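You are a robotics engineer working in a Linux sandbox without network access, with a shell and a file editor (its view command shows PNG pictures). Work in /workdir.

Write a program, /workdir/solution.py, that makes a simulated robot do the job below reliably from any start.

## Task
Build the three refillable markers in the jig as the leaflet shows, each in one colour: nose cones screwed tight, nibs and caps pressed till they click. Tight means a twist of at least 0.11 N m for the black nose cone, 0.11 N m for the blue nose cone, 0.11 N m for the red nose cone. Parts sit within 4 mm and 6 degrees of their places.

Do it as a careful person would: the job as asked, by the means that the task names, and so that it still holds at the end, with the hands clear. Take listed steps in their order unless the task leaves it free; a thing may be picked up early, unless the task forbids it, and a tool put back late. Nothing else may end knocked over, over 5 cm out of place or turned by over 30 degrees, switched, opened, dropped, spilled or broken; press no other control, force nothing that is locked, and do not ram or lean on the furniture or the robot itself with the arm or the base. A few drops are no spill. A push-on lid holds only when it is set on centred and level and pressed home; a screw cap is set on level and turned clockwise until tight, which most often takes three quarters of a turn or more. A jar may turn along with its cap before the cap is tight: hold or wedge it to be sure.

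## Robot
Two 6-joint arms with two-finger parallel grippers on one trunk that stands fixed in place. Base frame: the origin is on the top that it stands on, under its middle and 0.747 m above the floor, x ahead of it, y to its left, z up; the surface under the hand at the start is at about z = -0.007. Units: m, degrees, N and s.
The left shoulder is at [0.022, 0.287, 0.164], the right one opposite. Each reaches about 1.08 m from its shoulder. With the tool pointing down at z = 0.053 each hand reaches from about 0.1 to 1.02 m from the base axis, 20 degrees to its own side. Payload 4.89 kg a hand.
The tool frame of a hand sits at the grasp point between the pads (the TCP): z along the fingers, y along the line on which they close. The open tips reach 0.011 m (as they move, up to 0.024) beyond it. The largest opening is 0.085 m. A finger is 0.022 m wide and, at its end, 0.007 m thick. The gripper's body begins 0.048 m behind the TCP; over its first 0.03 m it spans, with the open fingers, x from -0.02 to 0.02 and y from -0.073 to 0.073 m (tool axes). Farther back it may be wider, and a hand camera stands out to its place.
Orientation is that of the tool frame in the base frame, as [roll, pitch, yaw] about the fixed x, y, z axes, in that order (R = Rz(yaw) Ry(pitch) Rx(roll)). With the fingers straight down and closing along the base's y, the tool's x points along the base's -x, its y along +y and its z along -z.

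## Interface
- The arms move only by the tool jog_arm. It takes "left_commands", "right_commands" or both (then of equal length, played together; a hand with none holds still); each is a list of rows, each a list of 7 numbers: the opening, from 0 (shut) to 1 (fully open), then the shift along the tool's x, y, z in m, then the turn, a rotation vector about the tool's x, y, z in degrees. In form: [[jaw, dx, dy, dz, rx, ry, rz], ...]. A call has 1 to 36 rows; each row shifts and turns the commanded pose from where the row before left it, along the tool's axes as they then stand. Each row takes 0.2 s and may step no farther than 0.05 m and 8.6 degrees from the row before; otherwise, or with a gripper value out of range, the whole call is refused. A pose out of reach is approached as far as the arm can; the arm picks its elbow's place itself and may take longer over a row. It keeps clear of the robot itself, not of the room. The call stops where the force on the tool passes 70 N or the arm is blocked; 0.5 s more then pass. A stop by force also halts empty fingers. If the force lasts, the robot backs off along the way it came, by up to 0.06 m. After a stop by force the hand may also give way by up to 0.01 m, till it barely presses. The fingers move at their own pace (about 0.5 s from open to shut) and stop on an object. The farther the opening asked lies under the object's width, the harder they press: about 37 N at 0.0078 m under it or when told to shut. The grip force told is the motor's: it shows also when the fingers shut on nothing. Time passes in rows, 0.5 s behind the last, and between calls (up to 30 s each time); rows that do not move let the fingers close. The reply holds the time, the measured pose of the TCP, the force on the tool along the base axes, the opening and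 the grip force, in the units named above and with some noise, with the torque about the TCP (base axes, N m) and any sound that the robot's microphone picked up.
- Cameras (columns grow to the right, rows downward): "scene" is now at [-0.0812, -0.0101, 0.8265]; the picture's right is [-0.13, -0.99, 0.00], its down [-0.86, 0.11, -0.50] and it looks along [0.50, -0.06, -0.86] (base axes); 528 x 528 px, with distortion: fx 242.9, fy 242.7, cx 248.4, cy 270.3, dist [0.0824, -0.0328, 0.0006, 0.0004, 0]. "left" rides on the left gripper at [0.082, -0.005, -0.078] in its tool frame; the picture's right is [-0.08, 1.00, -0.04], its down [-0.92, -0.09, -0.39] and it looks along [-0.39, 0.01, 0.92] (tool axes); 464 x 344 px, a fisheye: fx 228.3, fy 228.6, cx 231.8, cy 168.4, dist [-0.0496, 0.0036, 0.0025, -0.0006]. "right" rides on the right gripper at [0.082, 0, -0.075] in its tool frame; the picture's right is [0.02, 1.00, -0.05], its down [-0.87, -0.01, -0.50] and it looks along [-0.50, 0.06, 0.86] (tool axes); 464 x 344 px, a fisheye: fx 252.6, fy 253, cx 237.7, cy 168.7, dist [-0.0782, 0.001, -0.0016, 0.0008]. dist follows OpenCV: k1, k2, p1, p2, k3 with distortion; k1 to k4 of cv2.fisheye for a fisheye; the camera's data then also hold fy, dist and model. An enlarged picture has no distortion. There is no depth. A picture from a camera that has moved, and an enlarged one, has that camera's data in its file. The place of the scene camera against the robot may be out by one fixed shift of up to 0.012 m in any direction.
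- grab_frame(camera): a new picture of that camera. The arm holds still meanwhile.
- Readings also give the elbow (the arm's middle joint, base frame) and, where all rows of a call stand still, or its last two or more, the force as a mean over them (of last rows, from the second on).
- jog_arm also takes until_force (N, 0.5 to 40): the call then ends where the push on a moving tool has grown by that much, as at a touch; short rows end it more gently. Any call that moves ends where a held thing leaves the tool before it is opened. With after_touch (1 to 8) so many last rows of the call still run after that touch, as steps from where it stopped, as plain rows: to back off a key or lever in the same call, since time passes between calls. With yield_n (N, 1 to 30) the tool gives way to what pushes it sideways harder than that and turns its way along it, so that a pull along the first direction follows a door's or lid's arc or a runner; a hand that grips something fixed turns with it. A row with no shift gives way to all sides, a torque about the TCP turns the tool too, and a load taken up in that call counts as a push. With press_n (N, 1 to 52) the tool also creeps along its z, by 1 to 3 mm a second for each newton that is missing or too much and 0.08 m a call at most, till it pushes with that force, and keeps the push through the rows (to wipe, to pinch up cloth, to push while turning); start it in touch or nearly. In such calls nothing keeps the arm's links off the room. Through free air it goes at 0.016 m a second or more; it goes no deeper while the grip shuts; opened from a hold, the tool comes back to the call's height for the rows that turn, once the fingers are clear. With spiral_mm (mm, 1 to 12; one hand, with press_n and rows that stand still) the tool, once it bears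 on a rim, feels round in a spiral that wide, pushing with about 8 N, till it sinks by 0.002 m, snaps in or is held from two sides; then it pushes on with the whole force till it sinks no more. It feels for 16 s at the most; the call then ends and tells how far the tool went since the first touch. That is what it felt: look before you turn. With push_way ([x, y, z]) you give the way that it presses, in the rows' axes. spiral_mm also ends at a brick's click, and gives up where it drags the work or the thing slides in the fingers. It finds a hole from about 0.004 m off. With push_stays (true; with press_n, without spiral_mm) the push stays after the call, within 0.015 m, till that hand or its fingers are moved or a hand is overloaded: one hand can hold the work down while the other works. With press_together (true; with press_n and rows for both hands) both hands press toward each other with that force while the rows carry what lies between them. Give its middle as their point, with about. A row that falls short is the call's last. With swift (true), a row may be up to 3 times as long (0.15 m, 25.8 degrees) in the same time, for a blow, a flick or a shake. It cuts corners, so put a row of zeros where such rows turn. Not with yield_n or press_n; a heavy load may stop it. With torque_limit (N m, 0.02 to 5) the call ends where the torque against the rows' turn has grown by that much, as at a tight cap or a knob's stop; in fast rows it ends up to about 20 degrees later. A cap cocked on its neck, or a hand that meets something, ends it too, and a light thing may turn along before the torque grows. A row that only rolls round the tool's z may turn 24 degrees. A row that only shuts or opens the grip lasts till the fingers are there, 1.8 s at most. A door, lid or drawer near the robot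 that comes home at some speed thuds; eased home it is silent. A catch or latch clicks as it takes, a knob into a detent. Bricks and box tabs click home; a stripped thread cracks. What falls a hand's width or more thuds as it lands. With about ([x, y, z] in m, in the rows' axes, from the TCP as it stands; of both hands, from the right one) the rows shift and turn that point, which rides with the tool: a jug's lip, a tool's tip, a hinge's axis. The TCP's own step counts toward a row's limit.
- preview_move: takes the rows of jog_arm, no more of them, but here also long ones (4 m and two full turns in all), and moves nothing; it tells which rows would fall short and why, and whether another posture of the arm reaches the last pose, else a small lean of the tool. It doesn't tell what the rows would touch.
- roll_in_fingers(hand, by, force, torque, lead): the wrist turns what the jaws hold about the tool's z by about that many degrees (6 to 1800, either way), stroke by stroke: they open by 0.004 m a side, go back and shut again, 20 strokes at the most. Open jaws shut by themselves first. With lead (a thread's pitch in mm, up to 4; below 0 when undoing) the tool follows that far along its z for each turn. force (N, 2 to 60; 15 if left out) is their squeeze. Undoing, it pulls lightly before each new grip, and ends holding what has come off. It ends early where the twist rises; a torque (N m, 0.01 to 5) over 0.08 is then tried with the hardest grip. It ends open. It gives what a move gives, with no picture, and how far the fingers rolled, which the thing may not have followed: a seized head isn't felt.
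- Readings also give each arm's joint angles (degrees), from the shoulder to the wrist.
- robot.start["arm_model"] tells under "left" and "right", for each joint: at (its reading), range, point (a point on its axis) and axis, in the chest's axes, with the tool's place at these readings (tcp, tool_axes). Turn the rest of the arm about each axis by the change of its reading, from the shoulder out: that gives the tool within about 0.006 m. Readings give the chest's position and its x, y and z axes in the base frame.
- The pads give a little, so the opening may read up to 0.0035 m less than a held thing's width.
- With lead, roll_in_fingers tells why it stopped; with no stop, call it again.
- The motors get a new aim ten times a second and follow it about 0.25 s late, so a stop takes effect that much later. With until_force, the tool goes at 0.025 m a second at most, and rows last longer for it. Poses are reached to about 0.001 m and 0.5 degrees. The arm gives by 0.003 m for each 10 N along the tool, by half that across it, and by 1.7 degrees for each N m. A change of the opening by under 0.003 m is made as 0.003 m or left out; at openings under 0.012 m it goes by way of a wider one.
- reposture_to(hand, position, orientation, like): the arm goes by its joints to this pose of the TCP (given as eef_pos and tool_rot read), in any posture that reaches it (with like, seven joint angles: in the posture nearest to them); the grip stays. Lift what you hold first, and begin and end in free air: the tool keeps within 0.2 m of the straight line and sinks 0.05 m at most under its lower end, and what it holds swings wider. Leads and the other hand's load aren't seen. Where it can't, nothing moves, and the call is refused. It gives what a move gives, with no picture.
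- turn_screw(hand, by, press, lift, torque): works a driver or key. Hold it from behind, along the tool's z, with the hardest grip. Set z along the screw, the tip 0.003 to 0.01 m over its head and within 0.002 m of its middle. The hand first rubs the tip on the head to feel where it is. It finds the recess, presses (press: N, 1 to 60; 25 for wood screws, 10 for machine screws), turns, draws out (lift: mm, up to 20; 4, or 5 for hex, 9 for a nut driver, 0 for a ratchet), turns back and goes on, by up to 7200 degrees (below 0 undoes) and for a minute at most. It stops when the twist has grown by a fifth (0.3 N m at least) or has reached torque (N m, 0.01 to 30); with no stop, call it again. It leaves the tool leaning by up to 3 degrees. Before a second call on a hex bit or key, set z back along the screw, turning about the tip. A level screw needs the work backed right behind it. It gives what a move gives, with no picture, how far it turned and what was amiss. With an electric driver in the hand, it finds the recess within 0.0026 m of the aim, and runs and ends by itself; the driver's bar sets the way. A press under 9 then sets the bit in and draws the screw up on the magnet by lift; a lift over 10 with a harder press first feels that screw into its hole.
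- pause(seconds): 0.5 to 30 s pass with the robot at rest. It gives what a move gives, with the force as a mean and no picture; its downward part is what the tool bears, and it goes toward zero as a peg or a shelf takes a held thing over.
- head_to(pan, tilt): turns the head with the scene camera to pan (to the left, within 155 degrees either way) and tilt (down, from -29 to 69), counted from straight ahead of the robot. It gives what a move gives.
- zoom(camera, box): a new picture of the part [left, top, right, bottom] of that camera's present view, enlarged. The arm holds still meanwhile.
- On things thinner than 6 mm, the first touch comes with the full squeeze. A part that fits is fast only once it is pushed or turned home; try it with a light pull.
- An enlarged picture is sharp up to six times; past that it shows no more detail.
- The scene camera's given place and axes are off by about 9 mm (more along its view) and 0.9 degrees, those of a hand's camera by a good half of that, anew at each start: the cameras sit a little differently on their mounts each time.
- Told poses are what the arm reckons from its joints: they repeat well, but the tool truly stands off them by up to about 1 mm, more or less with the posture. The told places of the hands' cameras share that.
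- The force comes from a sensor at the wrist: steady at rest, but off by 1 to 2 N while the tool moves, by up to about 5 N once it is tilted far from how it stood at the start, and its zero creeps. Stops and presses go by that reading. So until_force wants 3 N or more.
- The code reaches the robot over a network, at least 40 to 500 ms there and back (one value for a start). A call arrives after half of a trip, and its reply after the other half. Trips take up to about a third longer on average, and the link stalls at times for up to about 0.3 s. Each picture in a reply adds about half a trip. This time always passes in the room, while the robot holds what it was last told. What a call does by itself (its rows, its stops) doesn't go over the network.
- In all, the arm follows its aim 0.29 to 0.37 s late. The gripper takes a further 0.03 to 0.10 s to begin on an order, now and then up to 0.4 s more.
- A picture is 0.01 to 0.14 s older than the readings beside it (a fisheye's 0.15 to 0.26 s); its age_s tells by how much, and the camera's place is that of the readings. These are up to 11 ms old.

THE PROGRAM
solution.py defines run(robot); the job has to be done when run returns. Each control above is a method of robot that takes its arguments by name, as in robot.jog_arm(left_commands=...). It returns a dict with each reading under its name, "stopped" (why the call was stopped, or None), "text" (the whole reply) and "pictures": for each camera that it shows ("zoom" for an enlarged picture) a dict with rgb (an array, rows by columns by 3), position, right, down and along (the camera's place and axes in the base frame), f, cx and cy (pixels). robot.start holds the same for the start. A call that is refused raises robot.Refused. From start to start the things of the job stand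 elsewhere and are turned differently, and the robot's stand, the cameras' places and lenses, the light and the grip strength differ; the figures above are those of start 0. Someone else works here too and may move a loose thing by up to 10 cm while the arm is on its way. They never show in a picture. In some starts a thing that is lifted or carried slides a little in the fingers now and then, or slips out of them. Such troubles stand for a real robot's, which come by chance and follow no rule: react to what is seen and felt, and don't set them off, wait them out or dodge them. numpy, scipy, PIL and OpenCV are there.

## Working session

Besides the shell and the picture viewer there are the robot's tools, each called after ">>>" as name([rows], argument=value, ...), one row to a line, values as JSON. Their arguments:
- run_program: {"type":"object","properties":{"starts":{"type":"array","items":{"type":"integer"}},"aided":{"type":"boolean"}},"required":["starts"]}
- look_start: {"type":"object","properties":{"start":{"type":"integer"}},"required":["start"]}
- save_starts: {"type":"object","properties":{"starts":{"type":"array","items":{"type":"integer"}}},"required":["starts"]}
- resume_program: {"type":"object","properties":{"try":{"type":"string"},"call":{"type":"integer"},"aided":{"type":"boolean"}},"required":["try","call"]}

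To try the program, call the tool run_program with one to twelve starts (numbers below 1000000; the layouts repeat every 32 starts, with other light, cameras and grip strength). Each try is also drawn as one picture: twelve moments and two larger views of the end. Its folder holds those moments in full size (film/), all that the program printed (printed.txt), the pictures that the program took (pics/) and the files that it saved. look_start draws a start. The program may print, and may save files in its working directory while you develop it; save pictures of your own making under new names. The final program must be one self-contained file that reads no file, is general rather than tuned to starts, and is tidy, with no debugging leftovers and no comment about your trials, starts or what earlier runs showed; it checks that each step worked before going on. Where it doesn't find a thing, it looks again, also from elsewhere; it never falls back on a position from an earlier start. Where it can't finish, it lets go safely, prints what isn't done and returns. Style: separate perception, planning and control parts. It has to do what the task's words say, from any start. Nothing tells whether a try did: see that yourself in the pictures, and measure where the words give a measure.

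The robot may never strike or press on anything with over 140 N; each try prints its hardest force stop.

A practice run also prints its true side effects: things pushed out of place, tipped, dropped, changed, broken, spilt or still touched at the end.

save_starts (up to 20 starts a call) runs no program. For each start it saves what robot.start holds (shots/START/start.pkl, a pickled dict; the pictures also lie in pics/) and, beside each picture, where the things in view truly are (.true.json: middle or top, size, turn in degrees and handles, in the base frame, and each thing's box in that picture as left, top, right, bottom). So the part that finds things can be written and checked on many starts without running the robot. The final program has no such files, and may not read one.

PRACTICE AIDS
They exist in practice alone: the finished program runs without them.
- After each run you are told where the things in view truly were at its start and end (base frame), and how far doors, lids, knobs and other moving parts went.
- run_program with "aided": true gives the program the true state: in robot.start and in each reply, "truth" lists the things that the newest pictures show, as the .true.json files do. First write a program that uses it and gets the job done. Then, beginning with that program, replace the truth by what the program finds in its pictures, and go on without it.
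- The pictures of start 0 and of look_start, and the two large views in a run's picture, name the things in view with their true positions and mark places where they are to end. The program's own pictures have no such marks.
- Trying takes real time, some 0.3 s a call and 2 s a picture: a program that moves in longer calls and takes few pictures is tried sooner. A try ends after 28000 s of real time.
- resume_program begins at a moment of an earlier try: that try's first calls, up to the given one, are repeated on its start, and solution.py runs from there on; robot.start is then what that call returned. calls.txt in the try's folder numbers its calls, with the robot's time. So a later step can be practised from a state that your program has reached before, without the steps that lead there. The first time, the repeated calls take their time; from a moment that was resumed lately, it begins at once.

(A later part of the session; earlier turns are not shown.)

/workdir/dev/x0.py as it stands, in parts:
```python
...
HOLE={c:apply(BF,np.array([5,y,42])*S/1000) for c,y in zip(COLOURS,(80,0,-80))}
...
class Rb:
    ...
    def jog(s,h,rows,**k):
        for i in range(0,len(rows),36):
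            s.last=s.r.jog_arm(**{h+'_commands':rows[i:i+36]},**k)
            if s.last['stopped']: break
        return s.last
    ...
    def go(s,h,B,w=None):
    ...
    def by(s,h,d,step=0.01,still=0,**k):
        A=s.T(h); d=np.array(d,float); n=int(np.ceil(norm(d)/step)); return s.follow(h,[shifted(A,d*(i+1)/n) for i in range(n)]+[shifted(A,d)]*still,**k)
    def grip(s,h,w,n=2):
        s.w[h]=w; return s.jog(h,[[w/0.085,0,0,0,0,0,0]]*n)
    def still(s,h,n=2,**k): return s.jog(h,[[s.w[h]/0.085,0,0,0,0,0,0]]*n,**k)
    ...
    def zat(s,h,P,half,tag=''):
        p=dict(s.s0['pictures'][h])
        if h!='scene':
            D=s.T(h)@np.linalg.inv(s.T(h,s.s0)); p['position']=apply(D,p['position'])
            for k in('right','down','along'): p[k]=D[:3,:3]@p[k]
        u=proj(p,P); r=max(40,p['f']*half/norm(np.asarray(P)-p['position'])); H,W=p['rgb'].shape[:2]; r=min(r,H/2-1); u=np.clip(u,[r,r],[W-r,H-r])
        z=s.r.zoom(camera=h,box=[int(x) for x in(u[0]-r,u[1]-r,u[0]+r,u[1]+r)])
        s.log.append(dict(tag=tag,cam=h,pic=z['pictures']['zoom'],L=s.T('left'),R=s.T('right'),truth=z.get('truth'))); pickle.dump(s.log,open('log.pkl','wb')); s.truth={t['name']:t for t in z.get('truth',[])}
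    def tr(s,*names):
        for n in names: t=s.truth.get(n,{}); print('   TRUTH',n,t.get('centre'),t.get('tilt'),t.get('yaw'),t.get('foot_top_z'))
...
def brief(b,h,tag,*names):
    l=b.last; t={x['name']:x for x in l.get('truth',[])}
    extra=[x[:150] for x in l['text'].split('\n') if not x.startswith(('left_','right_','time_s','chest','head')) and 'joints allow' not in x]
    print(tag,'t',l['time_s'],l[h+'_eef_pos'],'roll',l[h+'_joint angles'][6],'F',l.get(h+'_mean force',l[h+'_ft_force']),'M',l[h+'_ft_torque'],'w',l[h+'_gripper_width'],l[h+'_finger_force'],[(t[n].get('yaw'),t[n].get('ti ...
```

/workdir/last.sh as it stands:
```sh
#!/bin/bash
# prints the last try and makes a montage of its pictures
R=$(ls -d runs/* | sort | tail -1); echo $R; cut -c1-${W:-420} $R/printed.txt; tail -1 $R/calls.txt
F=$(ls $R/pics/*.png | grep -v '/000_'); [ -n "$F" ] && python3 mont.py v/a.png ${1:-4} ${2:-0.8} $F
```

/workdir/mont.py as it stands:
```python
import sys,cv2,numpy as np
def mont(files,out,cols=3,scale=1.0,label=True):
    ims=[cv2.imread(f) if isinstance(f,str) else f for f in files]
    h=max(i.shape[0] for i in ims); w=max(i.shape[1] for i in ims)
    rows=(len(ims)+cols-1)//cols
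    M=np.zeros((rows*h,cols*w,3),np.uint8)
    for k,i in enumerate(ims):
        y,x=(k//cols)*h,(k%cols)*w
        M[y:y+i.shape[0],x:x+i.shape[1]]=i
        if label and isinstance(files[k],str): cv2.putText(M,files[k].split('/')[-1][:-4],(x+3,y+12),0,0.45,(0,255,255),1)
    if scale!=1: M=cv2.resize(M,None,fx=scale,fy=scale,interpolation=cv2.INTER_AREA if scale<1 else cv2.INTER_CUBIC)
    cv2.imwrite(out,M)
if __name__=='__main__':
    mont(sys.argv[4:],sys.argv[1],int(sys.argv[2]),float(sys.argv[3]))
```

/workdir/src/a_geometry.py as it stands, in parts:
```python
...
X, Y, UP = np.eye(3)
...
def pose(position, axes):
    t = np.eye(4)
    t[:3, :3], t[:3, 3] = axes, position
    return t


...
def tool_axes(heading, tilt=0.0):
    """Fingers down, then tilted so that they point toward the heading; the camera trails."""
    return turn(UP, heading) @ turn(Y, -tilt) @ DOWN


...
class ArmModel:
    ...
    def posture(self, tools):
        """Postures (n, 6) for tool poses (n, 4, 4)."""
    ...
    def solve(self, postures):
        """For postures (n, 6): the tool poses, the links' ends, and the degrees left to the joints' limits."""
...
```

>>> resume_program(try="runs/013_start0", call=94, aided=true)

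```text
start 0: the program ran to its end; ended at 310 s after 45 calls; force stops 0; side effects: rm nose red is still touched; picture: runs/014_start0/film.png
truly, at the start (base frame, m): black barrel middle [0.204, 0.18, 0.021], turned 101.0 degrees; black ink cartridge middle [0.361, 0.148, 0.057], turned -127.0 degrees; blue barrel middle [0.192, 0.24, 0.021], turned 101.0 degrees; blue ink cartridge middle [0.349, 0.209, 0.057], turned 94.0 degrees; red barrel middle [0.216, 0.119, 0.021], turned 101.0 degrees; red ink cartridge middle [0.337, 0.269, 0.057], turned -143.0 degrees; black nose cone middle [0.238, -0.262, 0.016], turned -108.0 degrees; black felt nib middle [0.431, 0.001, 0.006], turned 74.0 degrees; black broad cap middle [0.467, -0.322, 0.015], turned 8.0 degrees; blue nose cone middle [0.317, -0.244, 0.016], turned 50.0 degrees; blue felt nib middle [0.368, -0.418, -0.002], turned 21.0 degrees; blue broad cap middle [0.33, -0.308, 0.015], turned -4.0 degrees; red nose cone middle [0.414, -0.236, 0.016], turned -148.0 degrees; red felt nib middle [0.568, -0.339, -0.002], turned -17.0 degrees; red broad cap middle [0.508, -0.166, 0.015], turned 46.0 degrees; refillable marker leaflet middle [0.552, 0.256, 0.126], turned -80.0 degrees
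truly, at the end (base frame, m): black barrel middle [0.204, 0.18, 0.021], turned 101.0 degrees; black ink cartridge middle [0.361, 0.148, 0.057], turned -127.0 degrees; blue barrel middle [0.192, 0.24, 0.021], turned 101.0 degrees; blue ink cartridge middle [0.349, 0.209, 0.057], turned 94.0 degrees; red barrel middle [0.371, -0.113, 0.057], turned -33.0 degrees; black nose cone middle [0.242, -0.263, 0.015], turned -18.0 degrees; black felt nib middle [0.432, 0.001, 0.006], turned -13.0 degrees; black broad cap middle [0.467, -0.32, 0.015], turned 82.0 degrees; blue nose cone middle [0.315, -0.243, 0.016], turned 139.0 degrees; blue broad cap middle [0.331, -0.306, 0.015], turned 70.0 degrees; red nose cone middle [0.372, -0.113, 0.116], turned 122.0 degrees; red felt nib middle [0.568, -0.339, -0.002], turned -17.0 degrees; red broad cap middle [0.506, -0.163, 0.015], turned 128.0 degrees; marker jig middle [0.35, -0.039, 0.022], turned -79.0 degrees; marker parts board middle [0.331, -0.043, 0.014], turned -79.0 degrees; refillable marker leaflet middle [0.552, 0.256, 0.126], turned -80.0 degrees
, 1, [0.098, 0.136]), (-20.0, 1, [0.009, 0.104])] []
2 t 280.7 [0.371, -0.1129, 0.1321] roll -100.2 F [-0.53, -0.61, 24.3] M [0.01, 0.11, 0.02] w 0.0272 37.0 [(23.0, 1, [0.098, 0.136]), (-21.0, 1, [0.009, 0.104])] []
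3 t 282.9 [0.3705, -0.1129, 0.1316] roll -79.9 F [-0.82, 0.15, 25.05] M [-0.01, 0.09, 0.01] w 0.0272 36.6 [(3.0, 1, [0.098, 0.136]), (-22.0, 1, [0.009, 0.104])] []
4 t 285.1 [0.371, -0.1131, 0.1312] roll -60.2 F [-0.74, 0.26, 24.91] M [0.04, 0.07, 0.01] w 0.0272 36.5 [(-18.0, 1, [0.097, 0.136]), (-23.0, 1, [0.009, 0.104])] []
5 t 287.3 [0.3712, -0.1126, 0.1308] roll -40.1 F [-0.66, 0.2, 25.18] M [-0.08, 0.08, 0.0] w 0.0272 36.8 [(-38.0, 0, [0.097, 0.136]), (-24.0, 0, [0.009, 0.104])] []
6 t 289.5 [0.3711, -0.1133, 0.1304] roll -20.3 F [-0.46, 0.13, 24.97] M [0.03, 0.07, 0.02] w 0.0272 36.7 [(-58.0, 1, [0.097, 0.136]), (-25.0, 1, [0.009, 0.104])] []
7 t 291.8 [0.3712, -0.113, 0.1303] roll -0.5 F [-0.56, 0.18, 25.1] M [0.01, -0.02, 0.01] w 0.0272 36.2 [(-77.0, 0, [0.097, 0.136]), (-26.0, 0, [0.009, 0.104])] []
8 t 294.0 [0.3709, -0.1133, 0.1299] roll 19.5 F [0.33, -0.15, 24.8] M [-0.02, 0.08, 0.0] w 0.0272 37.1 [(-97.0, 0, [0.097, 0.135]), (-27.0, 0, [0.009, 0.104])] []
9 t 296.2 [0.3709, -0.1134, 0.1298] roll 39.9 F [0.7, -0.57, 23.6] M [-0.04, -0.03, 0.01] w 0.0272 36.7 [(-118.0, 0, [0.097, 0.135]), (-28.0, 0, [0.009, 0.104])] []
10 t 298.4 [0.3706, -0.1135, 0.1296] roll 59.6 F [-0.01, -0.67, 24.73] M [-0.11, -0.07, 0.01] w 0.0272 36.5 [(-137.0, 0, [0.097, 0.135]), (-29.0, 0, [0.009, 0.104])] []
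11 t 300.6 [0.3711, -0.1138, 0.1294] roll 79.5 F [-0.58, -0.84, 25.41] M [-0.06, 0.06, 0.01] w 0.0272 36.7 [(-157.0, 0, [0.097, 0.135]), (-30.0, 0, [0.009, 0.104])] []
12 t 302.8 [0.3706, -0.1137, 0.1291] roll 99.8 F [-0.78, -0.96, 24.6] M [0.02, 0.12, 0.01] w 0.0272 36.9 [(-178.0, 0, [0.097, 0.135]), (-31.0, 0, [0.009, 0.104])] []
13 t 305.1 [0.3706, -0.1138, 0.1289] roll 119.7 F [-1.13, -0.14, 24.21] M [0.1, 0.14, 0.02] w 0.0272 37.0 [(162.0, 0, [0.097, 0.135]), (-32.0, 0, [0.009, 0.104])] []
14 t 307.3 [0.3705, -0.1137, 0.1287] roll 139.7 F [-1.35, -1.03, 24.56] M [0.0, 0.18, 0.01] w 0.0272 37.2 [(142.0, 0, [0.097, 0.135]), (-33.0, 0, [0.009, 0.104])] []
15 t 309.5 [0.371, -0.1135, 0.1287] roll 159.6 F [-1.56, -0.3, 23.85] M [0.06, 0.06, 0.01] w 0.0272 36.1 [(122.0, 1, [0.096, 0.135]), (-33.0, 1, [0.009, 0.104])] []
   TRUTH red nose cone [0.372, -0.113, 0.116] 1 122.0 [0.096, 0.135]
   TRUTH red barrel [0.371, -0.113, 0.057] 1 -33.0 [0.009, 0.104]
```

```bash
cd /workdir && W=200 ./last.sh 3 1 | head -24
```

```text
runs/014_start0
press t 225.7 [0.3704, -0.1132, 0.1496] roll -160.1 F [-0.99, -0.74, 21.6] M [-0.01, 0.09, 0.01] w 0.019 36.9 [(52.0, 1, [0.1, 0.138]), (-3.0, 1, [0.009, 0.104])] []
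0 t 227.9 [0.3711, -0.1136, 0.1494] roll -140.0 F [-1.57, -0.7, 24.62] M [-0.08, 0.0, 0.0] w 0.019 37.0 [(32.0, 1, [0.099, 0.138]), (-4.0, 1, [0.009, 0.105])] []
1 t 230.5 [0.3711, -0.1134, 0.1492] roll -119.9 F [-0.95, -0.85, 25.48] M [-0.21, 0.09, 0.0] w 0.019 36.4 [(12.0, 1, [0.099, 0.138]), (-5.0, 1, [0.009, 0.105])] []
2 t 232.8 [0.371, -0.1137, 0.1491] roll -99.8 F [-0.42, -0.25, 25.42] M [-0.18, 0.12, 0.01] w 0.019 36.5 [(-8.0, 1, [0.099, 0.138]), (-7.0, 1, [0.009, 0.105])] []
3 t 235.0 [0.3701, -0.1137, 0.1491] roll -79.6 F [-0.68, 0.17, 24.57] M [-0.16, 0.15, 0.01] w 0.019 36.4 [(-28.0, 1, [0.099, 0.138]), (-8.0, 1, [0.009, 0.105])] []
4 t 237.2 [0.3704, -0.1135, 0.1489] roll -59.8 F [-1.33, -0.11, 25.13] M [-0.05, 0.29, 0.01] w 0.019 36.6 [(-48.0, 1, [0.099, 0.138]), (-9.0, 1, [0.009, 0.105])] []
5 t 239.4 [0.3703, -0.1135, 0.1488] roll -40.0 F [-1.42, -0.08, 24.82] M [-0.03, 0.26, 0.01] w 0.019 36.7 [(-68.0, 1, [0.099, 0.138]), (-9.0, 1, [0.009, 0.104])] []
6 t 241.6 [0.371, -0.1137, 0.1488] roll -20.2 F [-0.57, 0.02, 24.37] M [-0.12, 0.15, 0.0] w 0.019 36.6 [(-88.0, 1, [0.099, 0.138]), (-10.0, 1, [0.009, 0.104])] []
7 t 243.8 [0.3709, -0.1136, 0.1487] roll -0.1 F [-0.59, -0.66, 25.23] M [-0.09, 0.24, 0.01] w 0.019 36.7 [(-108.0, 1, [0.099, 0.137]), (-11.0, 1, [0.009, 0.104])] []
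8 t 246.1 [0.3712, -0.1141, 0.1485] roll 19.8 F [-0.14, -0.45, 24.62] M [-0.15, 0.2, 0.0] w 0.019 37.2 [(-128.0, 1, [0.099, 0.137]), (-12.0, 1, [0.009, 0.104])] []
9 t 248.3 [0.3708, -0.1139, 0.1484] roll 40.1 F [-0.58, -1.03, 25.0] M [-0.06, 0.24, 0.0] w 0.019 36.8 [(-148.0, 1, [0.099, 0.137]), (-13.0, 0, [0.009, 0.104])] []
10 t 250.5 [0.3709, -0.1139, 0.1483] roll 60.1 F [-0.44, -0.9, 24.53] M [-0.1, 0.17, 0.01] w 0.019 37.2 [(-168.0, 0, [0.099, 0.137]), (-14.0, 0, [0.009, 0.104])] []
11 t 252.7 [0.3707, -0.1138, 0.1483] roll 80.0 F [-1.55, -0.89, 24.67] M [-0.04, 0.25, 0.02] w 0.019 36.8 [(172.0, 0, [0.099, 0.137]), (-15.0, 0, [0.009, 0.104])] []
12 t 255.0 [0.3706, -0.1138, 0.1482] roll 100.1 F [-1.96, -1.86, 24.97] M [-0.07, 0.27, 0.0] w 0.019 37.1 [(152.0, 0, [0.099, 0.137]), (-16.0, 0, [0.009, 0.104])] []
13 t 257.2 [0.3704, -0.1134, 0.1481] roll 120.2 F [-2.51, -2.42, 24.92] M [-0.12, 0.25, 0.01] w 0.019 37.3 [(132.0, 0, [0.098, 0.137]), (-17.0, 0, [0.009, 0.104])] []
14 t 259.4 [0.3701, -0.1132, 0.148] roll 140.2 F [-2.42, -2.45, 24.96] M [-0.11, 0.25, 0.0] w 0.019 37.1 [(112.0, 0, [0.098, 0.137]), (-17.0, 0, [0.009, 0.104])] []
15 t 261.6 [0.3703, -0.1136, 0.1479] roll 159.9 F [-3.32, -1.63, 25.48] M [0.05, 0.19, 0.0] w 0.019 37.4 [(92.0, 0, [0.098, 0.137]), (-18.0, 0, [0.009, 0.104])] []
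   TRUTH red nose cone [0.371, -0.112, 0.117] 0 92.0 [0.098, 0.137]
   TRUTH red barrel [0.371, -0.112, 0.057] 0 -18.0 [0.009, 0.104]
press t 274.0 [0.3708, -0.1135, 0.139] roll -160.3 F [-0.94, -0.48, 19.53] M [0.04, -0.03, 0.02] w 0.0279 36.6 [(92.0, 1, [0.098, 0.137]), (-18.0, 1, [0.009, 0.105])] []
0 t 276.2 [0.371, -0.1129, 0.134] roll -140.2 F [-0.29, -0.21, 21.27] M [-0.1, 0.07, -0.01] w 0.0275 36.8 [(64.0, 1, [0.098, 0.137]), (-19.0, 1, [0.009, 0.105])] []
1 t 278.5 [0.3712, -0.1131, 0.1329] roll -120.2 F [-0.96, -0.79, 24.21] M [-0.01, 0.05, 0.03] w 0.0272 36.9 [(43.0, 1, [0.098, 0.136]), (-20.0, 1, [0.009, 0.104])] []
2 t 280.7 [0.371, -0.1129, 0.1321] roll -100.2 F [-0.53, -0.61, 24.3] M [0.01, 0.11, 0.02] w 0.0272 37.0 [(23.0, 1, [0.098, 0.136]), (-21.0, 1, [0.009, 0.104])] []
```

View /workdir/v/a.png

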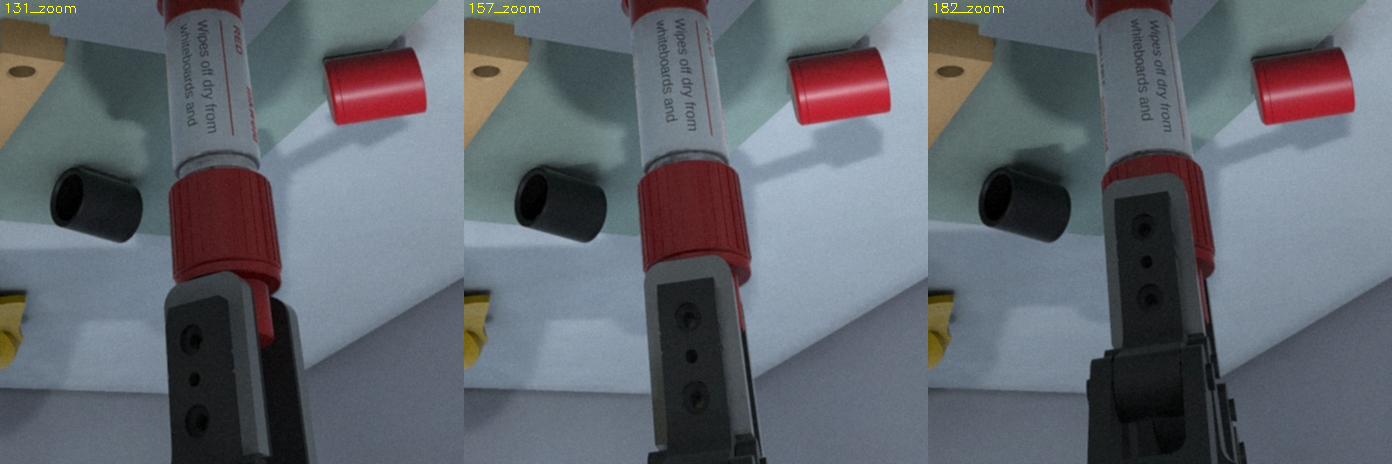

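```bash
cd /workdir && cat > dev/e11.py <<'EOF'
def run(robot):
    b=Rb(robot); H=HOLE['red']*[1,1,0]+[0.0005,-0.0002,0]; h='right'; N=('red nose cone','red barrel')
    b.zat('left',H+UP*0.11,0.04)
    b.by(h,UP*0.007); brief(b,h,'unload',*N); b.grip(h,0.04)
    q=b.arm[h].posture(pose(H+UP*0.148,tool_axes(0)))[0]; q[5]=160; G=b.arm[h].solve(q)[0][0]
    b.go(h,G); b.grip(h,0); brief(b,h,'grip',*N)
    b.still(h,6,press_n=30,push_stays=True); brief(b,h,'press',*N)
    for i in range(32):
        b.jog(h,[[0,0,0,0,0,0,2.5]]*4+[[0]*7]*2,press_n=30,push_stays=True); brief(b,h,i,*N)
        if abs(b.last[h+'_ft_torque'][2])>0.6 or b.last['stopped']: break
    b.zat('left',H+UP*0.11,0.04); b.tr(*N)
EOF
cat src/a_geometry.py src/c_planning.py dev/x0.py dev/e11.py > solution.py; tail -2 runs/014*/calls.txt
```

```text
138 309.5 s jog_arm
139 309.8 s zoom
```

>>> resume_program(try="runs/014_start0", call=138, aided=true)

```text
start 0: the program ran to its end; ended at 402 s after 41 calls; force stops 0; side effects: rm nose red is still touched; picture: runs/015_start0/film.png
truly, at the start (base frame, m): black barrel middle [0.204, 0.18, 0.021], turned 101.0 degrees; black ink cartridge middle [0.361, 0.148, 0.057], turned -127.0 degrees; blue barrel middle [0.192, 0.24, 0.021], turned 101.0 degrees; blue ink cartridge middle [0.349, 0.209, 0.057], turned 94.0 degrees; red barrel middle [0.216, 0.119, 0.021], turned 101.0 degrees; red ink cartridge middle [0.337, 0.269, 0.057], turned -143.0 degrees; black nose cone middle [0.238, -0.262, 0.016], turned -108.0 degrees; black felt nib middle [0.431, 0.001, 0.006], turned 74.0 degrees; black broad cap middle [0.467, -0.322, 0.015], turned 8.0 degrees; blue nose cone middle [0.317, -0.244, 0.016], turned 50.0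 degrees; blue felt nib middle [0.368, -0.418, -0.002], turned 21.0 degrees; blue broad cap middle [0.33, -0.308, 0.015], turned -4.0 degrees; red nose cone middle [0.414, -0.236, 0.016], turned -148.0 degrees; red felt nib middle [0.568, -0.339, -0.002], turned -17.0 degrees; red broad cap middle [0.508, -0.166, 0.015], turned 46.0 degrees; refillable marker leaflet middle [0.552, 0.256, 0.126], turned -80.0 degrees
truly, at the end (base frame, m): black barrel middle [0.204, 0.18, 0.021], turned 101.0 degrees; black ink cartridge middle [0.361, 0.148, 0.057], turned -127.0 degrees; blue barrel middle [0.192, 0.241, 0.021], turned 101.0 degrees; blue ink cartridge middle [0.349, 0.209, 0.057], turned 94.0 degrees; red barrel middle [0.372, -0.112, 0.057], turned -57.0 degrees; black nose cone middle [0.242, -0.263, 0.015], turned -18.0 degrees; black felt nib middle [0.432, 0.001, 0.006], turned -13.0 degrees; black broad cap middle [0.468, -0.32, 0.015], turned 82.0 degrees; blue nose cone middle [0.315, -0.243, 0.016], turned 139.0 degrees; blue broad cap middle [0.331, -0.306, 0.015], turned 70.0 degrees; red nose cone middle [0.372, -0.112, 0.114], turned 160.0 degrees; red felt nib middle [0.568, -0.339, -0.002], turned -17.0 degrees; red broad cap middle [0.506, -0.163, 0.015], turned 128.0 degrees; marker jig middle [0.35, -0.039, 0.022], turned -79.0 degrees; marker parts board middle [0.331, -0.043, 0.014], turned -79.0 degrees; refillable marker leaflet middle [0.552, 0.256, 0.126], turned -80.0 degrees
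, 1, [0.009, 0.104])] []
18 t 372.7 [0.3721, -0.1131, 0.1452] roll 29.9 F [-0.9, -1.62, 30.3] M [-0.16, 0.21, 0.01] w 0.0201 36.1 [(-70.0, 1, [0.095, 0.134]), (-48.0, 1, [0.009, 0.104])] []
19 t 374.9 [0.3721, -0.1132, 0.1451] roll 39.9 F [-1.27, -1.39, 30.63] M [-0.23, 0.21, 0.01] w 0.0201 36.5 [(-80.0, 1, [0.095, 0.134]), (-49.0, 1, [0.009, 0.104])] []
20 t 377.2 [0.3716, -0.113, 0.1451] roll 50.2 F [-1.68, -1.85, 29.86] M [-0.17, 0.29, 0.02] w 0.0201 37.2 [(-90.0, 0, [0.095, 0.134]), (-49.0, 0, [0.009, 0.104])] []
21 t 379.4 [0.3716, -0.1126, 0.145] roll 60.3 F [-1.61, -2.71, 30.76] M [-0.27, 0.29, 0.0] w 0.0201 37.0 [(-100.0, 0, [0.095, 0.134]), (-50.0, 0, [0.009, 0.104])] []
22 t 381.6 [0.3717, -0.1132, 0.145] roll 70.1 F [-1.9, -1.31, 29.97] M [-0.16, 0.36, 0.01] w 0.0201 37.0 [(-110.0, 0, [0.095, 0.134]), (-51.0, 0, [0.009, 0.104])] []
23 t 383.8 [0.3714, -0.1128, 0.1446] roll 80.3 F [-1.96, -2.17, 29.6] M [-0.31, 0.31, 0.01] w 0.0201 36.6 [(-120.0, 0, [0.095, 0.134]), (-52.0, 0, [0.009, 0.104])] []
24 t 386.0 [0.3713, -0.1133, 0.1446] roll 90.0 F [-3.16, -2.12, 29.99] M [-0.23, 0.35, 0.02] w 0.0201 36.4 [(-130.0, 0, [0.095, 0.134]), (-52.0, 0, [0.009, 0.104])] []
25 t 388.3 [0.3715, -0.1131, 0.1445] roll 99.8 F [-2.21, -1.83, 29.59] M [-0.17, 0.37, 0.01] w 0.0201 36.4 [(-140.0, 0, [0.095, 0.134]), (-53.0, 0, [0.009, 0.104])] []
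26 t 390.5 [0.3716, -0.113, 0.1445] roll 110.1 F [-3.0, -1.76, 30.78] M [-0.12, 0.39, 0.01] w 0.0201 36.8 [(-150.0, 0, [0.095, 0.133]), (-54.0, 0, [0.009, 0.104])] []
27 t 392.7 [0.3716, -0.1131, 0.1444] roll 120.0 F [-3.24, -1.21, 29.92] M [-0.07, 0.34, 0.01] w 0.0201 36.9 [(-160.0, 0, [0.095, 0.133]), (-54.0, 0, [0.009, 0.104])] []
28 t 395.0 [0.3715, -0.1131, 0.1444] roll 129.8 F [-2.98, -1.52, 29.93] M [-0.05, 0.34, 0.01] w 0.0201 37.1 [(-170.0, 0, [0.095, 0.133]), (-55.0, 0, [0.009, 0.104])] []
29 t 397.2 [0.3715, -0.1131, 0.1443] roll 140.0 F [-3.22, -1.08, 29.68] M [-0.1, 0.3, 0.02] w 0.0201 36.1 [(180.0, 0, [0.095, 0.133]), (-56.0, 0, [0.009, 0.104])] []
30 t 399.5 [0.3716, -0.1129, 0.1443] roll 149.7 F [-3.09, -1.79, 29.73] M [-0.05, 0.31, 0.01] w 0.0201 36.2 [(170.0, 0, [0.095, 0.133]), (-57.0, 0, [0.009, 0.104])] []
31 t 401.7 [0.3715, -0.1127, 0.1442] roll 159.9 F [-3.76, -1.64, 29.84] M [-0.1, 0.27, -0.01] w 0.0201 36.4 [(160.0, 0, [0.095, 0.133]), (-57.0, 1, [0.009, 0.104])] []
   TRUTH red nose cone [0.372, -0.112, 0.114] 0 160.0 [0.095, 0.133]
   TRUTH red barrel [0.372, -0.112, 0.057] 1 -57.0 [0.009, 0.104]
```

```bash
cd /workdir && W=250 ./last.sh 3 1 | head -24
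```

```text
runs/015_start0
unload t 311.2 [0.3703, -0.1135, 0.1289] roll 159.6 F [-0.1, 0.4, 7.7] M [0.06, -0.03, 0.0] w 0.0272 36.4 [(122.0, 0, [0.097, 0.135]), (-33.0, 0, [0.009, 0.104])] []
grip t 328.4 [0.3696, -0.1136, 0.1483] roll -159.8 F [-0.17, -0.26, -0.65] M [0.05, -0.04, -0.01] w 0.0201 37.0 [(122.0, 0, [0.097, 0.135]), (-33.0, 0, [0.009, 0.105])] []
press t 330.6 [0.3714, -0.1126, 0.1463] roll -159.7 F [-1.33, -1.42, 22.14] M [-0.01, 0.04, 0.0] w 0.0201 36.9 [(121.0, 1, [0.096, 0.135]), (-34.0, 1, [0.009, 0.105])] []
0 t 332.9 [0.3715, -0.1127, 0.1462] roll -150.0 F [-1.3, -1.92, 29.48] M [-0.12, 0.1, 0.01] w 0.0201 37.2 [(111.0, 1, [0.096, 0.135]), (-35.0, 1, [0.009, 0.105])] []
1 t 335.1 [0.3714, -0.1126, 0.1461] roll -139.6 F [-1.33, -2.18, 28.94] M [-0.1, 0.09, 0.01] w 0.0201 36.5 [(101.0, 1, [0.096, 0.135]), (-35.0, 1, [0.009, 0.105])] []
2 t 337.3 [0.3715, -0.113, 0.146] roll -130.1 F [-1.65, -1.78, 29.93] M [-0.16, 0.09, 0.0] w 0.0201 36.2 [(91.0, 1, [0.096, 0.135]), (-36.0, 1, [0.009, 0.105])] []
3 t 339.5 [0.3714, -0.1125, 0.146] roll -119.9 F [-1.99, -2.5, 30.56] M [-0.21, 0.13, 0.0] w 0.0201 36.4 [(81.0, 1, [0.096, 0.135]), (-36.0, 1, [0.009, 0.104])] []
4 t 341.7 [0.3713, -0.1131, 0.1459] roll -110.0 F [-2.08, -2.27, 30.36] M [-0.24, 0.12, 0.01] w 0.0201 36.9 [(71.0, 1, [0.096, 0.135]), (-37.0, 1, [0.009, 0.104])] []
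5 t 343.9 [0.3713, -0.1128, 0.1459] roll -100.0 F [-1.97, -1.51, 29.9] M [-0.13, 0.11, 0.01] w 0.0201 36.5 [(61.0, 1, [0.096, 0.135]), (-38.0, 1, [0.009, 0.104])] []
6 t 346.1 [0.3714, -0.1129, 0.1458] roll -89.8 F [-3.11, -2.07, 30.81] M [-0.26, 0.4, 0.0] w 0.0201 36.8 [(51.0, 1, [0.096, 0.135]), (-38.0, 1, [0.009, 0.104])] []
7 t 348.3 [0.3712, -0.113, 0.1458] roll -79.9 F [-3.37, -1.71, 29.78] M [-0.25, 0.4, 0.03] w 0.0201 37.1 [(41.0, 1, [0.096, 0.135]), (-39.0, 1, [0.009, 0.104])] []
8 t 350.6 [0.3715, -0.1132, 0.1459] roll -70.1 F [-3.17, -1.02, 29.71] M [-0.13, 0.32, 0.01] w 0.0201 36.9 [(31.0, 1, [0.096, 0.134]), (-40.0, 1, [0.009, 0.104])] []
9 t 352.8 [0.3714, -0.1126, 0.1455] roll -59.9 F [-3.49, -1.43, 30.77] M [-0.1, 0.37, 0.01] w 0.0201 36.7 [(21.0, 0, [0.096, 0.134]), (-40.0, 0, [0.009, 0.104])] []
10 t 355.0 [0.3716, -0.1127, 0.1455] roll -50.1 F [-3.34, -1.23, 29.67] M [-0.11, 0.31, 0.01] w 0.0201 36.6 [(11.0, 0, [0.096, 0.134]), (-41.0, 0, [0.009, 0.104])] []
11 t 357.2 [0.3717, -0.1122, 0.1454] roll -39.9 F [-3.38, -1.34, 30.14] M [-0.06, 0.4, 0.01] w 0.0201 37.2 [(0.0, 0, [0.096, 0.134]), (-42.0, 0, [0.009, 0.104])] []
12 t 359.4 [0.3718, -0.1123, 0.1453] roll -30.1 F [-2.51, -1.49, 30.38] M [-0.1, 0.28, 0.0] w 0.0201 37.2 [(-10.0, 0, [0.096, 0.134]), (-43.0, 0, [0.009, 0.104])] []
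13 t 361.6 [0.3718, -0.1124, 0.1452] roll -19.8 F [-1.64, -1.08, 29.94] M [-0.13, 0.28, 0.02] w 0.0201 36.9 [(-20.0, 0, [0.096, 0.134]), (-44.0, 0, [0.009, 0.104])] []
14 t 363.8 [0.3719, -0.1121, 0.1451] roll -10.1 F [-1.0, -1.4, 29.3] M [-0.01, 0.12, 0.0] w 0.0201 36.8 [(-29.0, 1, [0.096, 0.134]), (-45.0, 1, [0.009, 0.104])] []
15 t 366.1 [0.372, -0.1126, 0.1453] roll -0.2 F [-1.12, -1.79, 30.41] M [-0.18, 0.15, -0.01] w 0.0201 36.8 [(-40.0, 1, [0.096, 0.134]), (-46.0, 1, [0.009, 0.104])] []
16 t 368.3 [0.3719, -0.1128, 0.1453] roll 10.0 F [-1.32, -1.41, 29.57] M [-0.2, 0.07, 0.0] w 0.0201 36.7 [(-50.0, 1, [0.096, 0.134]), (-46.0, 1, [0.009, 0.104])] []
17 t 370.5 [0.372, -0.1131, 0.1452] roll 19.8 F [-1.28, -1.6, 30.93] M [-0.18, 0.17, 0.0] w 0.0201 36.7 [(-60.0, 1, [0.095, 0.134]), (-47.0, 1, [0.009, 0.104])] []
18 t 372.7 [0.3721, -0.1131, 0.1452] roll 29.9 F [-0.9, -1.62, 30.3] M [-0.16, 0.21, 0.01] w 0.0201 36.1 [(-70.0, 1, [0.095, 0.134]), (-48.0, 1, [0.009, 0.104])] []
19 t 374.9 [0.3721, -0.1132, 0.1451] roll 39.9 F [-1.27, -1.39, 30.63] M [-0.23, 0.21, 0.01] w 0.0201 36.5 [(-80.0, 1, [0.095, 0.134]), (-49.0, 1, [0.009, 0.104])] []
```

```bash
cd /workdir && sed -i 's/UP\*0.007); brief/UP*0.011); brief/; s/H=HOLE\[.red.\]\*\[1,1,0\]+\[0.0005,-0.0002,0\]/H=np.array([0.371,-0.1125,0])/; s/UP\*0.148/UP*0.1465/' dev/e11.py
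cat src/a_geometry.py src/c_planning.py dev/x0.py dev/e11.py > solution.py; tail -2 runs/015*/calls.txt
```

```text
178 401.7 s jog_arm
179 402.0 s zoom
```

>>> resume_program(try="runs/015_start0", call=178, aided=true)

```text
start 0: the program ran to its end; ended at 494 s after 41 calls; force stops 0; side effects: rm nose red is still touched; picture: runs/016_start0/film.png
truly, at the start (base frame, m): black barrel middle [0.204, 0.18, 0.021], turned 101.0 degrees; black ink cartridge middle [0.361, 0.148, 0.057], turned -127.0 degrees; blue barrel middle [0.192, 0.24, 0.021], turned 101.0 degrees; blue ink cartridge middle [0.349, 0.209, 0.057], turned 94.0 degrees; red barrel middle [0.216, 0.119, 0.021], turned 101.0 degrees; red ink cartridge middle [0.337, 0.269, 0.057], turned -143.0 degrees; black nose cone middle [0.238, -0.262, 0.016], turned -108.0 degrees; black felt nib middle [0.431, 0.001, 0.006], turned 74.0 degrees; black broad cap middle [0.467, -0.322, 0.015], turned 8.0 degrees; blue nose cone middle [0.317, -0.244, 0.016], turned 50.0 degrees; blue felt nib middle [0.368, -0.418, -0.002], turned 21.0 degrees; blue broad cap middle [0.33, -0.308, 0.015], turned -4.0 degrees; red nose cone middle [0.414, -0.236, 0.016], turned -148.0 degrees; red felt nib middle [0.568, -0.339, -0.002], turned -17.0 degrees; red broad cap middle [0.508, -0.166, 0.015], turned 46.0 degrees; refillable marker leaflet middle [0.552, 0.256, 0.126], turned -80.0 degrees
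truly, at the end (base frame, m): black barrel middle [0.205, 0.18, 0.021], turned 101.0 degrees; black ink cartridge middle [0.362, 0.148, 0.057], turned -127.0 degrees; blue barrel middle [0.193, 0.241, 0.021], turned 101.0 degrees; blue ink cartridge middle [0.35, 0.209, 0.057], turned 94.0 degrees; red barrel middle [0.372, -0.112, 0.057], turned 39.0 degrees; black nose cone middle [0.242, -0.262, 0.015], turned -18.0 degrees; black felt nib middle [0.432, 0.001, 0.006], turned -13.0 degrees; black broad cap middle [0.468, -0.319, 0.015], turned 82.0 degrees; blue nose cone middle [0.316, -0.242, 0.016], turned 139.0 degrees; blue broad cap middle [0.331, -0.306, 0.015], turned 70.0 degrees; red nose cone middle [0.372, -0.111, 0.114], turned -159.0 degrees; red felt nib middle [0.568, -0.339, -0.002], turned -17.0 degrees; red broad cap middle [0.507, -0.163, 0.015], turned 128.0 degrees; marker jig middle [0.351, -0.038, 0.022], turned -79.0 degrees; marker parts board middle [0.332, -0.042, 0.014], turned -79.0 degrees; refillable marker leaflet middle [0.552, 0.256, 0.126], turned -80.0 degrees
, (179.0, 1, [0.009, 0.104])] []
18 t 464.8 [0.3729, -0.1122, 0.1442] roll 29.7 F [-2.43, -1.84, 30.08] M [-0.09, 0.14, 0.01] w 0.0201 36.8 [(-29.0, 1, [0.094, 0.133]), (169.0, 1, [0.009, 0.104])] []
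19 t 467.0 [0.3726, -0.1122, 0.1442] roll 39.8 F [-1.27, -1.44, 29.96] M [-0.22, 0.02, 0.02] w 0.0201 36.7 [(-39.0, 1, [0.094, 0.133]), (159.0, 1, [0.009, 0.104])] []
20 t 469.2 [0.3726, -0.1123, 0.1442] roll 50.0 F [-0.85, -1.5, 29.86] M [-0.14, 0.06, -0.01] w 0.0201 36.7 [(-49.0, 1, [0.094, 0.133]), (149.0, 1, [0.009, 0.104])] []
21 t 471.4 [0.3728, -0.1124, 0.1442] roll 59.7 F [-2.39, -1.65, 30.39] M [-0.12, 0.16, 0.02] w 0.0201 36.7 [(-59.0, 1, [0.094, 0.133]), (139.0, 1, [0.009, 0.104])] []
22 t 473.6 [0.3723, -0.1121, 0.1442] roll 70.0 F [-1.82, -1.1, 30.25] M [-0.17, 0.18, 0.01] w 0.0201 36.6 [(-69.0, 1, [0.095, 0.133]), (129.0, 1, [0.009, 0.104])] []
23 t 475.9 [0.3728, -0.1124, 0.1442] roll 79.6 F [-2.66, -1.84, 30.38] M [-0.29, 0.16, 0.02] w 0.0201 37.0 [(-79.0, 1, [0.094, 0.133]), (119.0, 1, [0.009, 0.104])] []
24 t 478.1 [0.3723, -0.112, 0.1442] roll 89.8 F [-2.57, -2.04, 30.35] M [-0.13, 0.25, 0.02] w 0.0201 36.4 [(-89.0, 0, [0.095, 0.133]), (109.0, 1, [0.009, 0.104])] []
25 t 480.3 [0.3725, -0.1119, 0.1441] roll 100.0 F [-3.12, -1.92, 30.1] M [-0.19, 0.3, 0.02] w 0.0201 36.7 [(-99.0, 0, [0.095, 0.133]), (99.0, 0, [0.009, 0.104])] []
26 t 482.5 [0.3725, -0.112, 0.1442] roll 110.0 F [-2.13, -1.02, 28.96] M [-0.1, 0.23, 0.02] w 0.0201 36.6 [(-109.0, 0, [0.095, 0.133]), (89.0, 0, [0.009, 0.104])] []
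27 t 484.7 [0.3724, -0.1118, 0.1442] roll 119.9 F [-3.08, -1.11, 29.5] M [-0.1, 0.24, 0.01] w 0.0201 37.0 [(-119.0, 0, [0.095, 0.133]), (79.0, 0, [0.009, 0.104])] []
28 t 486.9 [0.3726, -0.1118, 0.1441] roll 129.9 F [-2.64, -1.4, 30.46] M [-0.09, 0.27, 0.02] w 0.0201 36.4 [(-129.0, 0, [0.095, 0.133]), (69.0, 0, [0.009, 0.104])] []
29 t 489.1 [0.3725, -0.1117, 0.1441] roll 140.1 F [-2.12, -1.19, 30.1] M [-0.1, 0.3, 0.01] w 0.0201 36.8 [(-139.0, 0, [0.095, 0.133]), (59.0, 0, [0.009, 0.104])] []
30 t 491.4 [0.3725, -0.1117, 0.1441] roll 149.8 F [-3.04, -1.47, 30.16] M [-0.07, 0.29, 0.03] w 0.0201 36.6 [(-149.0, 0, [0.095, 0.133]), (49.0, 1, [0.009, 0.104])] []
31 t 493.6 [0.3723, -0.1116, 0.1441] roll 159.9 F [-2.09, -1.47, 30.13] M [-0.17, 0.13, 0.02] w 0.0201 37.0 [(-159.0, 0, [0.095, 0.133]), (39.0, 0, [0.009, 0.104])] []
   TRUTH red nose cone [0.372, -0.111, 0.114] 0 -159.0 [0.095, 0.133]
   TRUTH red barrel [0.372, -0.112, 0.057] 0 39.0 [0.009, 0.104]
```

```bash
cd /workdir && W=250 ./last.sh 3 1 | head -24
```

```text
runs/016_start0
unload t 403.6 [0.3706, -0.113, 0.1448] roll 159.9 F [0.4, 0.3, 4.1] M [0.15, -0.05, -0.01] w 0.0201 36.4 [(160.0, 0, [0.095, 0.134]), (-57.0, 0, [0.009, 0.105])] []
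grip t 420.4 [0.371, -0.1129, 0.1469] roll -160.2 F [-0.41, 0.15, -0.1] M [0.0, -0.08, -0.01] w 0.0201 36.8 [(160.0, 0, [0.095, 0.134]), (-57.0, 0, [0.009, 0.105])] []
press t 422.6 [0.3721, -0.1118, 0.1448] roll -160.0 F [-1.59, -1.36, 22.66] M [-0.1, -0.01, 0.0] w 0.0201 37.2 [(160.0, 1, [0.095, 0.133]), (-57.0, 1, [0.009, 0.104])] []
0 t 424.8 [0.3724, -0.1119, 0.1447] roll -150.0 F [-1.32, -2.23, 29.42] M [-0.1, 0.02, 0.01] w 0.0201 36.7 [(150.0, 1, [0.095, 0.133]), (-58.0, 1, [0.009, 0.104])] []
1 t 427.0 [0.3722, -0.1122, 0.1446] roll -140.2 F [-1.36, -2.34, 29.79] M [-0.09, 0.05, -0.01] w 0.0201 36.7 [(141.0, 1, [0.095, 0.133]), (-58.0, 1, [0.009, 0.104])] []
2 t 429.3 [0.3721, -0.1121, 0.1445] roll -129.9 F [-1.62, -1.86, 29.75] M [-0.18, -0.01, 0.01] w 0.0201 36.6 [(131.0, 1, [0.095, 0.133]), (-59.0, 1, [0.009, 0.104])] []
3 t 431.5 [0.3721, -0.1121, 0.1445] roll -120.1 F [-1.3, -2.36, 29.78] M [-0.09, 0.08, 0.02] w 0.0201 36.8 [(121.0, 1, [0.095, 0.133]), (-61.0, 1, [0.009, 0.104])] []
4 t 433.7 [0.372, -0.112, 0.1444] roll -110.0 F [-1.71, -1.72, 30.0] M [-0.13, 0.02, 0.02] w 0.0201 37.2 [(111.0, 1, [0.095, 0.133]), (-64.0, 1, [0.009, 0.104])] []
5 t 435.9 [0.372, -0.1123, 0.1444] roll -100.2 F [-3.33, -2.12, 29.6] M [-0.2, 0.26, 0.03] w 0.0201 36.3 [(101.0, 1, [0.095, 0.133]), (-69.0, 1, [0.009, 0.104])] []
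6 t 438.1 [0.3719, -0.1121, 0.1444] roll -90.0 F [-3.03, -2.21, 29.24] M [-0.11, 0.28, 0.03] w 0.0201 36.9 [(91.0, 1, [0.095, 0.133]), (-77.0, 1, [0.009, 0.104])] []
7 t 440.3 [0.3721, -0.1123, 0.1444] roll -80.2 F [-3.28, -1.62, 30.32] M [-0.15, 0.18, 0.01] w 0.0201 37.0 [(81.0, 1, [0.095, 0.133]), (-86.0, 1, [0.009, 0.104])] []
8 t 442.6 [0.372, -0.1122, 0.1444] roll -70.3 F [-3.57, -1.52, 30.13] M [-0.15, 0.29, 0.03] w 0.0201 36.3 [(71.0, 1, [0.095, 0.133]), (-96.0, 1, [0.009, 0.104])] []
9 t 444.8 [0.3717, -0.1121, 0.1443] roll -60.3 F [-3.24, -1.31, 29.96] M [-0.12, 0.24, 0.01] w 0.0201 36.6 [(61.0, 0, [0.095, 0.133]), (-105.0, 1, [0.009, 0.104])] []
10 t 447.0 [0.3719, -0.1116, 0.1443] roll -50.1 F [-3.37, -2.44, 30.22] M [-0.2, 0.26, 0.01] w 0.0201 36.9 [(51.0, 0, [0.095, 0.133]), (-115.0, 1, [0.009, 0.104])] []
11 t 449.2 [0.3718, -0.1118, 0.1443] roll -40.0 F [-3.3, -1.16, 29.1] M [-0.08, 0.24, 0.02] w 0.0201 36.7 [(41.0, 0, [0.095, 0.133]), (-125.0, 0, [0.009, 0.104])] []
12 t 451.4 [0.3716, -0.1117, 0.1443] roll -30.1 F [-3.64, -1.19, 29.97] M [-0.08, 0.19, 0.01] w 0.0201 37.4 [(31.0, 0, [0.095, 0.133]), (-133.0, 0, [0.009, 0.104])] []
13 t 453.6 [0.3722, -0.1119, 0.1443] roll -20.4 F [-2.92, -1.56, 30.24] M [-0.14, 0.25, 0.02] w 0.0201 37.4 [(21.0, 1, [0.095, 0.133]), (-143.0, 1, [0.009, 0.104])] []
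14 t 455.8 [0.3726, -0.1119, 0.1443] roll -10.4 F [-2.87, -1.57, 30.07] M [-0.15, 0.11, 0.02] w 0.0201 36.8 [(11.0, 1, [0.094, 0.133]), (-153.0, 1, [0.009, 0.104])] []
15 t 458.1 [0.3723, -0.1119, 0.1443] roll -0.2 F [-3.74, -1.74, 30.41] M [-0.06, 0.16, 0.0] w 0.0201 36.4 [(1.0, 1, [0.095, 0.133]), (-161.0, 1, [0.009, 0.104])] []
16 t 460.3 [0.373, -0.1119, 0.1442] roll 9.8 F [-2.24, -2.04, 30.15] M [-0.1, 0.12, 0.01] w 0.0201 36.8 [(-9.0, 1, [0.094, 0.133]), (-171.0, 1, [0.009, 0.104])] []
17 t 462.5 [0.3725, -0.1121, 0.1442] roll 19.9 F [-1.43, -1.87, 29.99] M [-0.13, 0.02, 0.0] w 0.0201 37.2 [(-19.0, 1, [0.095, 0.133]), (179.0, 1, [0.009, 0.104])] []
18 t 464.8 [0.3729, -0.1122, 0.1442] roll 29.7 F [-2.43, -1.84, 30.08] M [-0.09, 0.14, 0.01] w 0.0201 36.8 [(-29.0, 1, [0.094, 0.133]), (169.0, 1, [0.009, 0.104])] []
19 t 467.0 [0.3726, -0.1122, 0.1442] roll 39.8 F [-1.27, -1.44, 29.96] M [-0.22, 0.02, 0.02] w 0.0201 36.7 [(-39.0, 1, [0.094, 0.133]), (159.0, 1, [0.009, 0.104])] []
```

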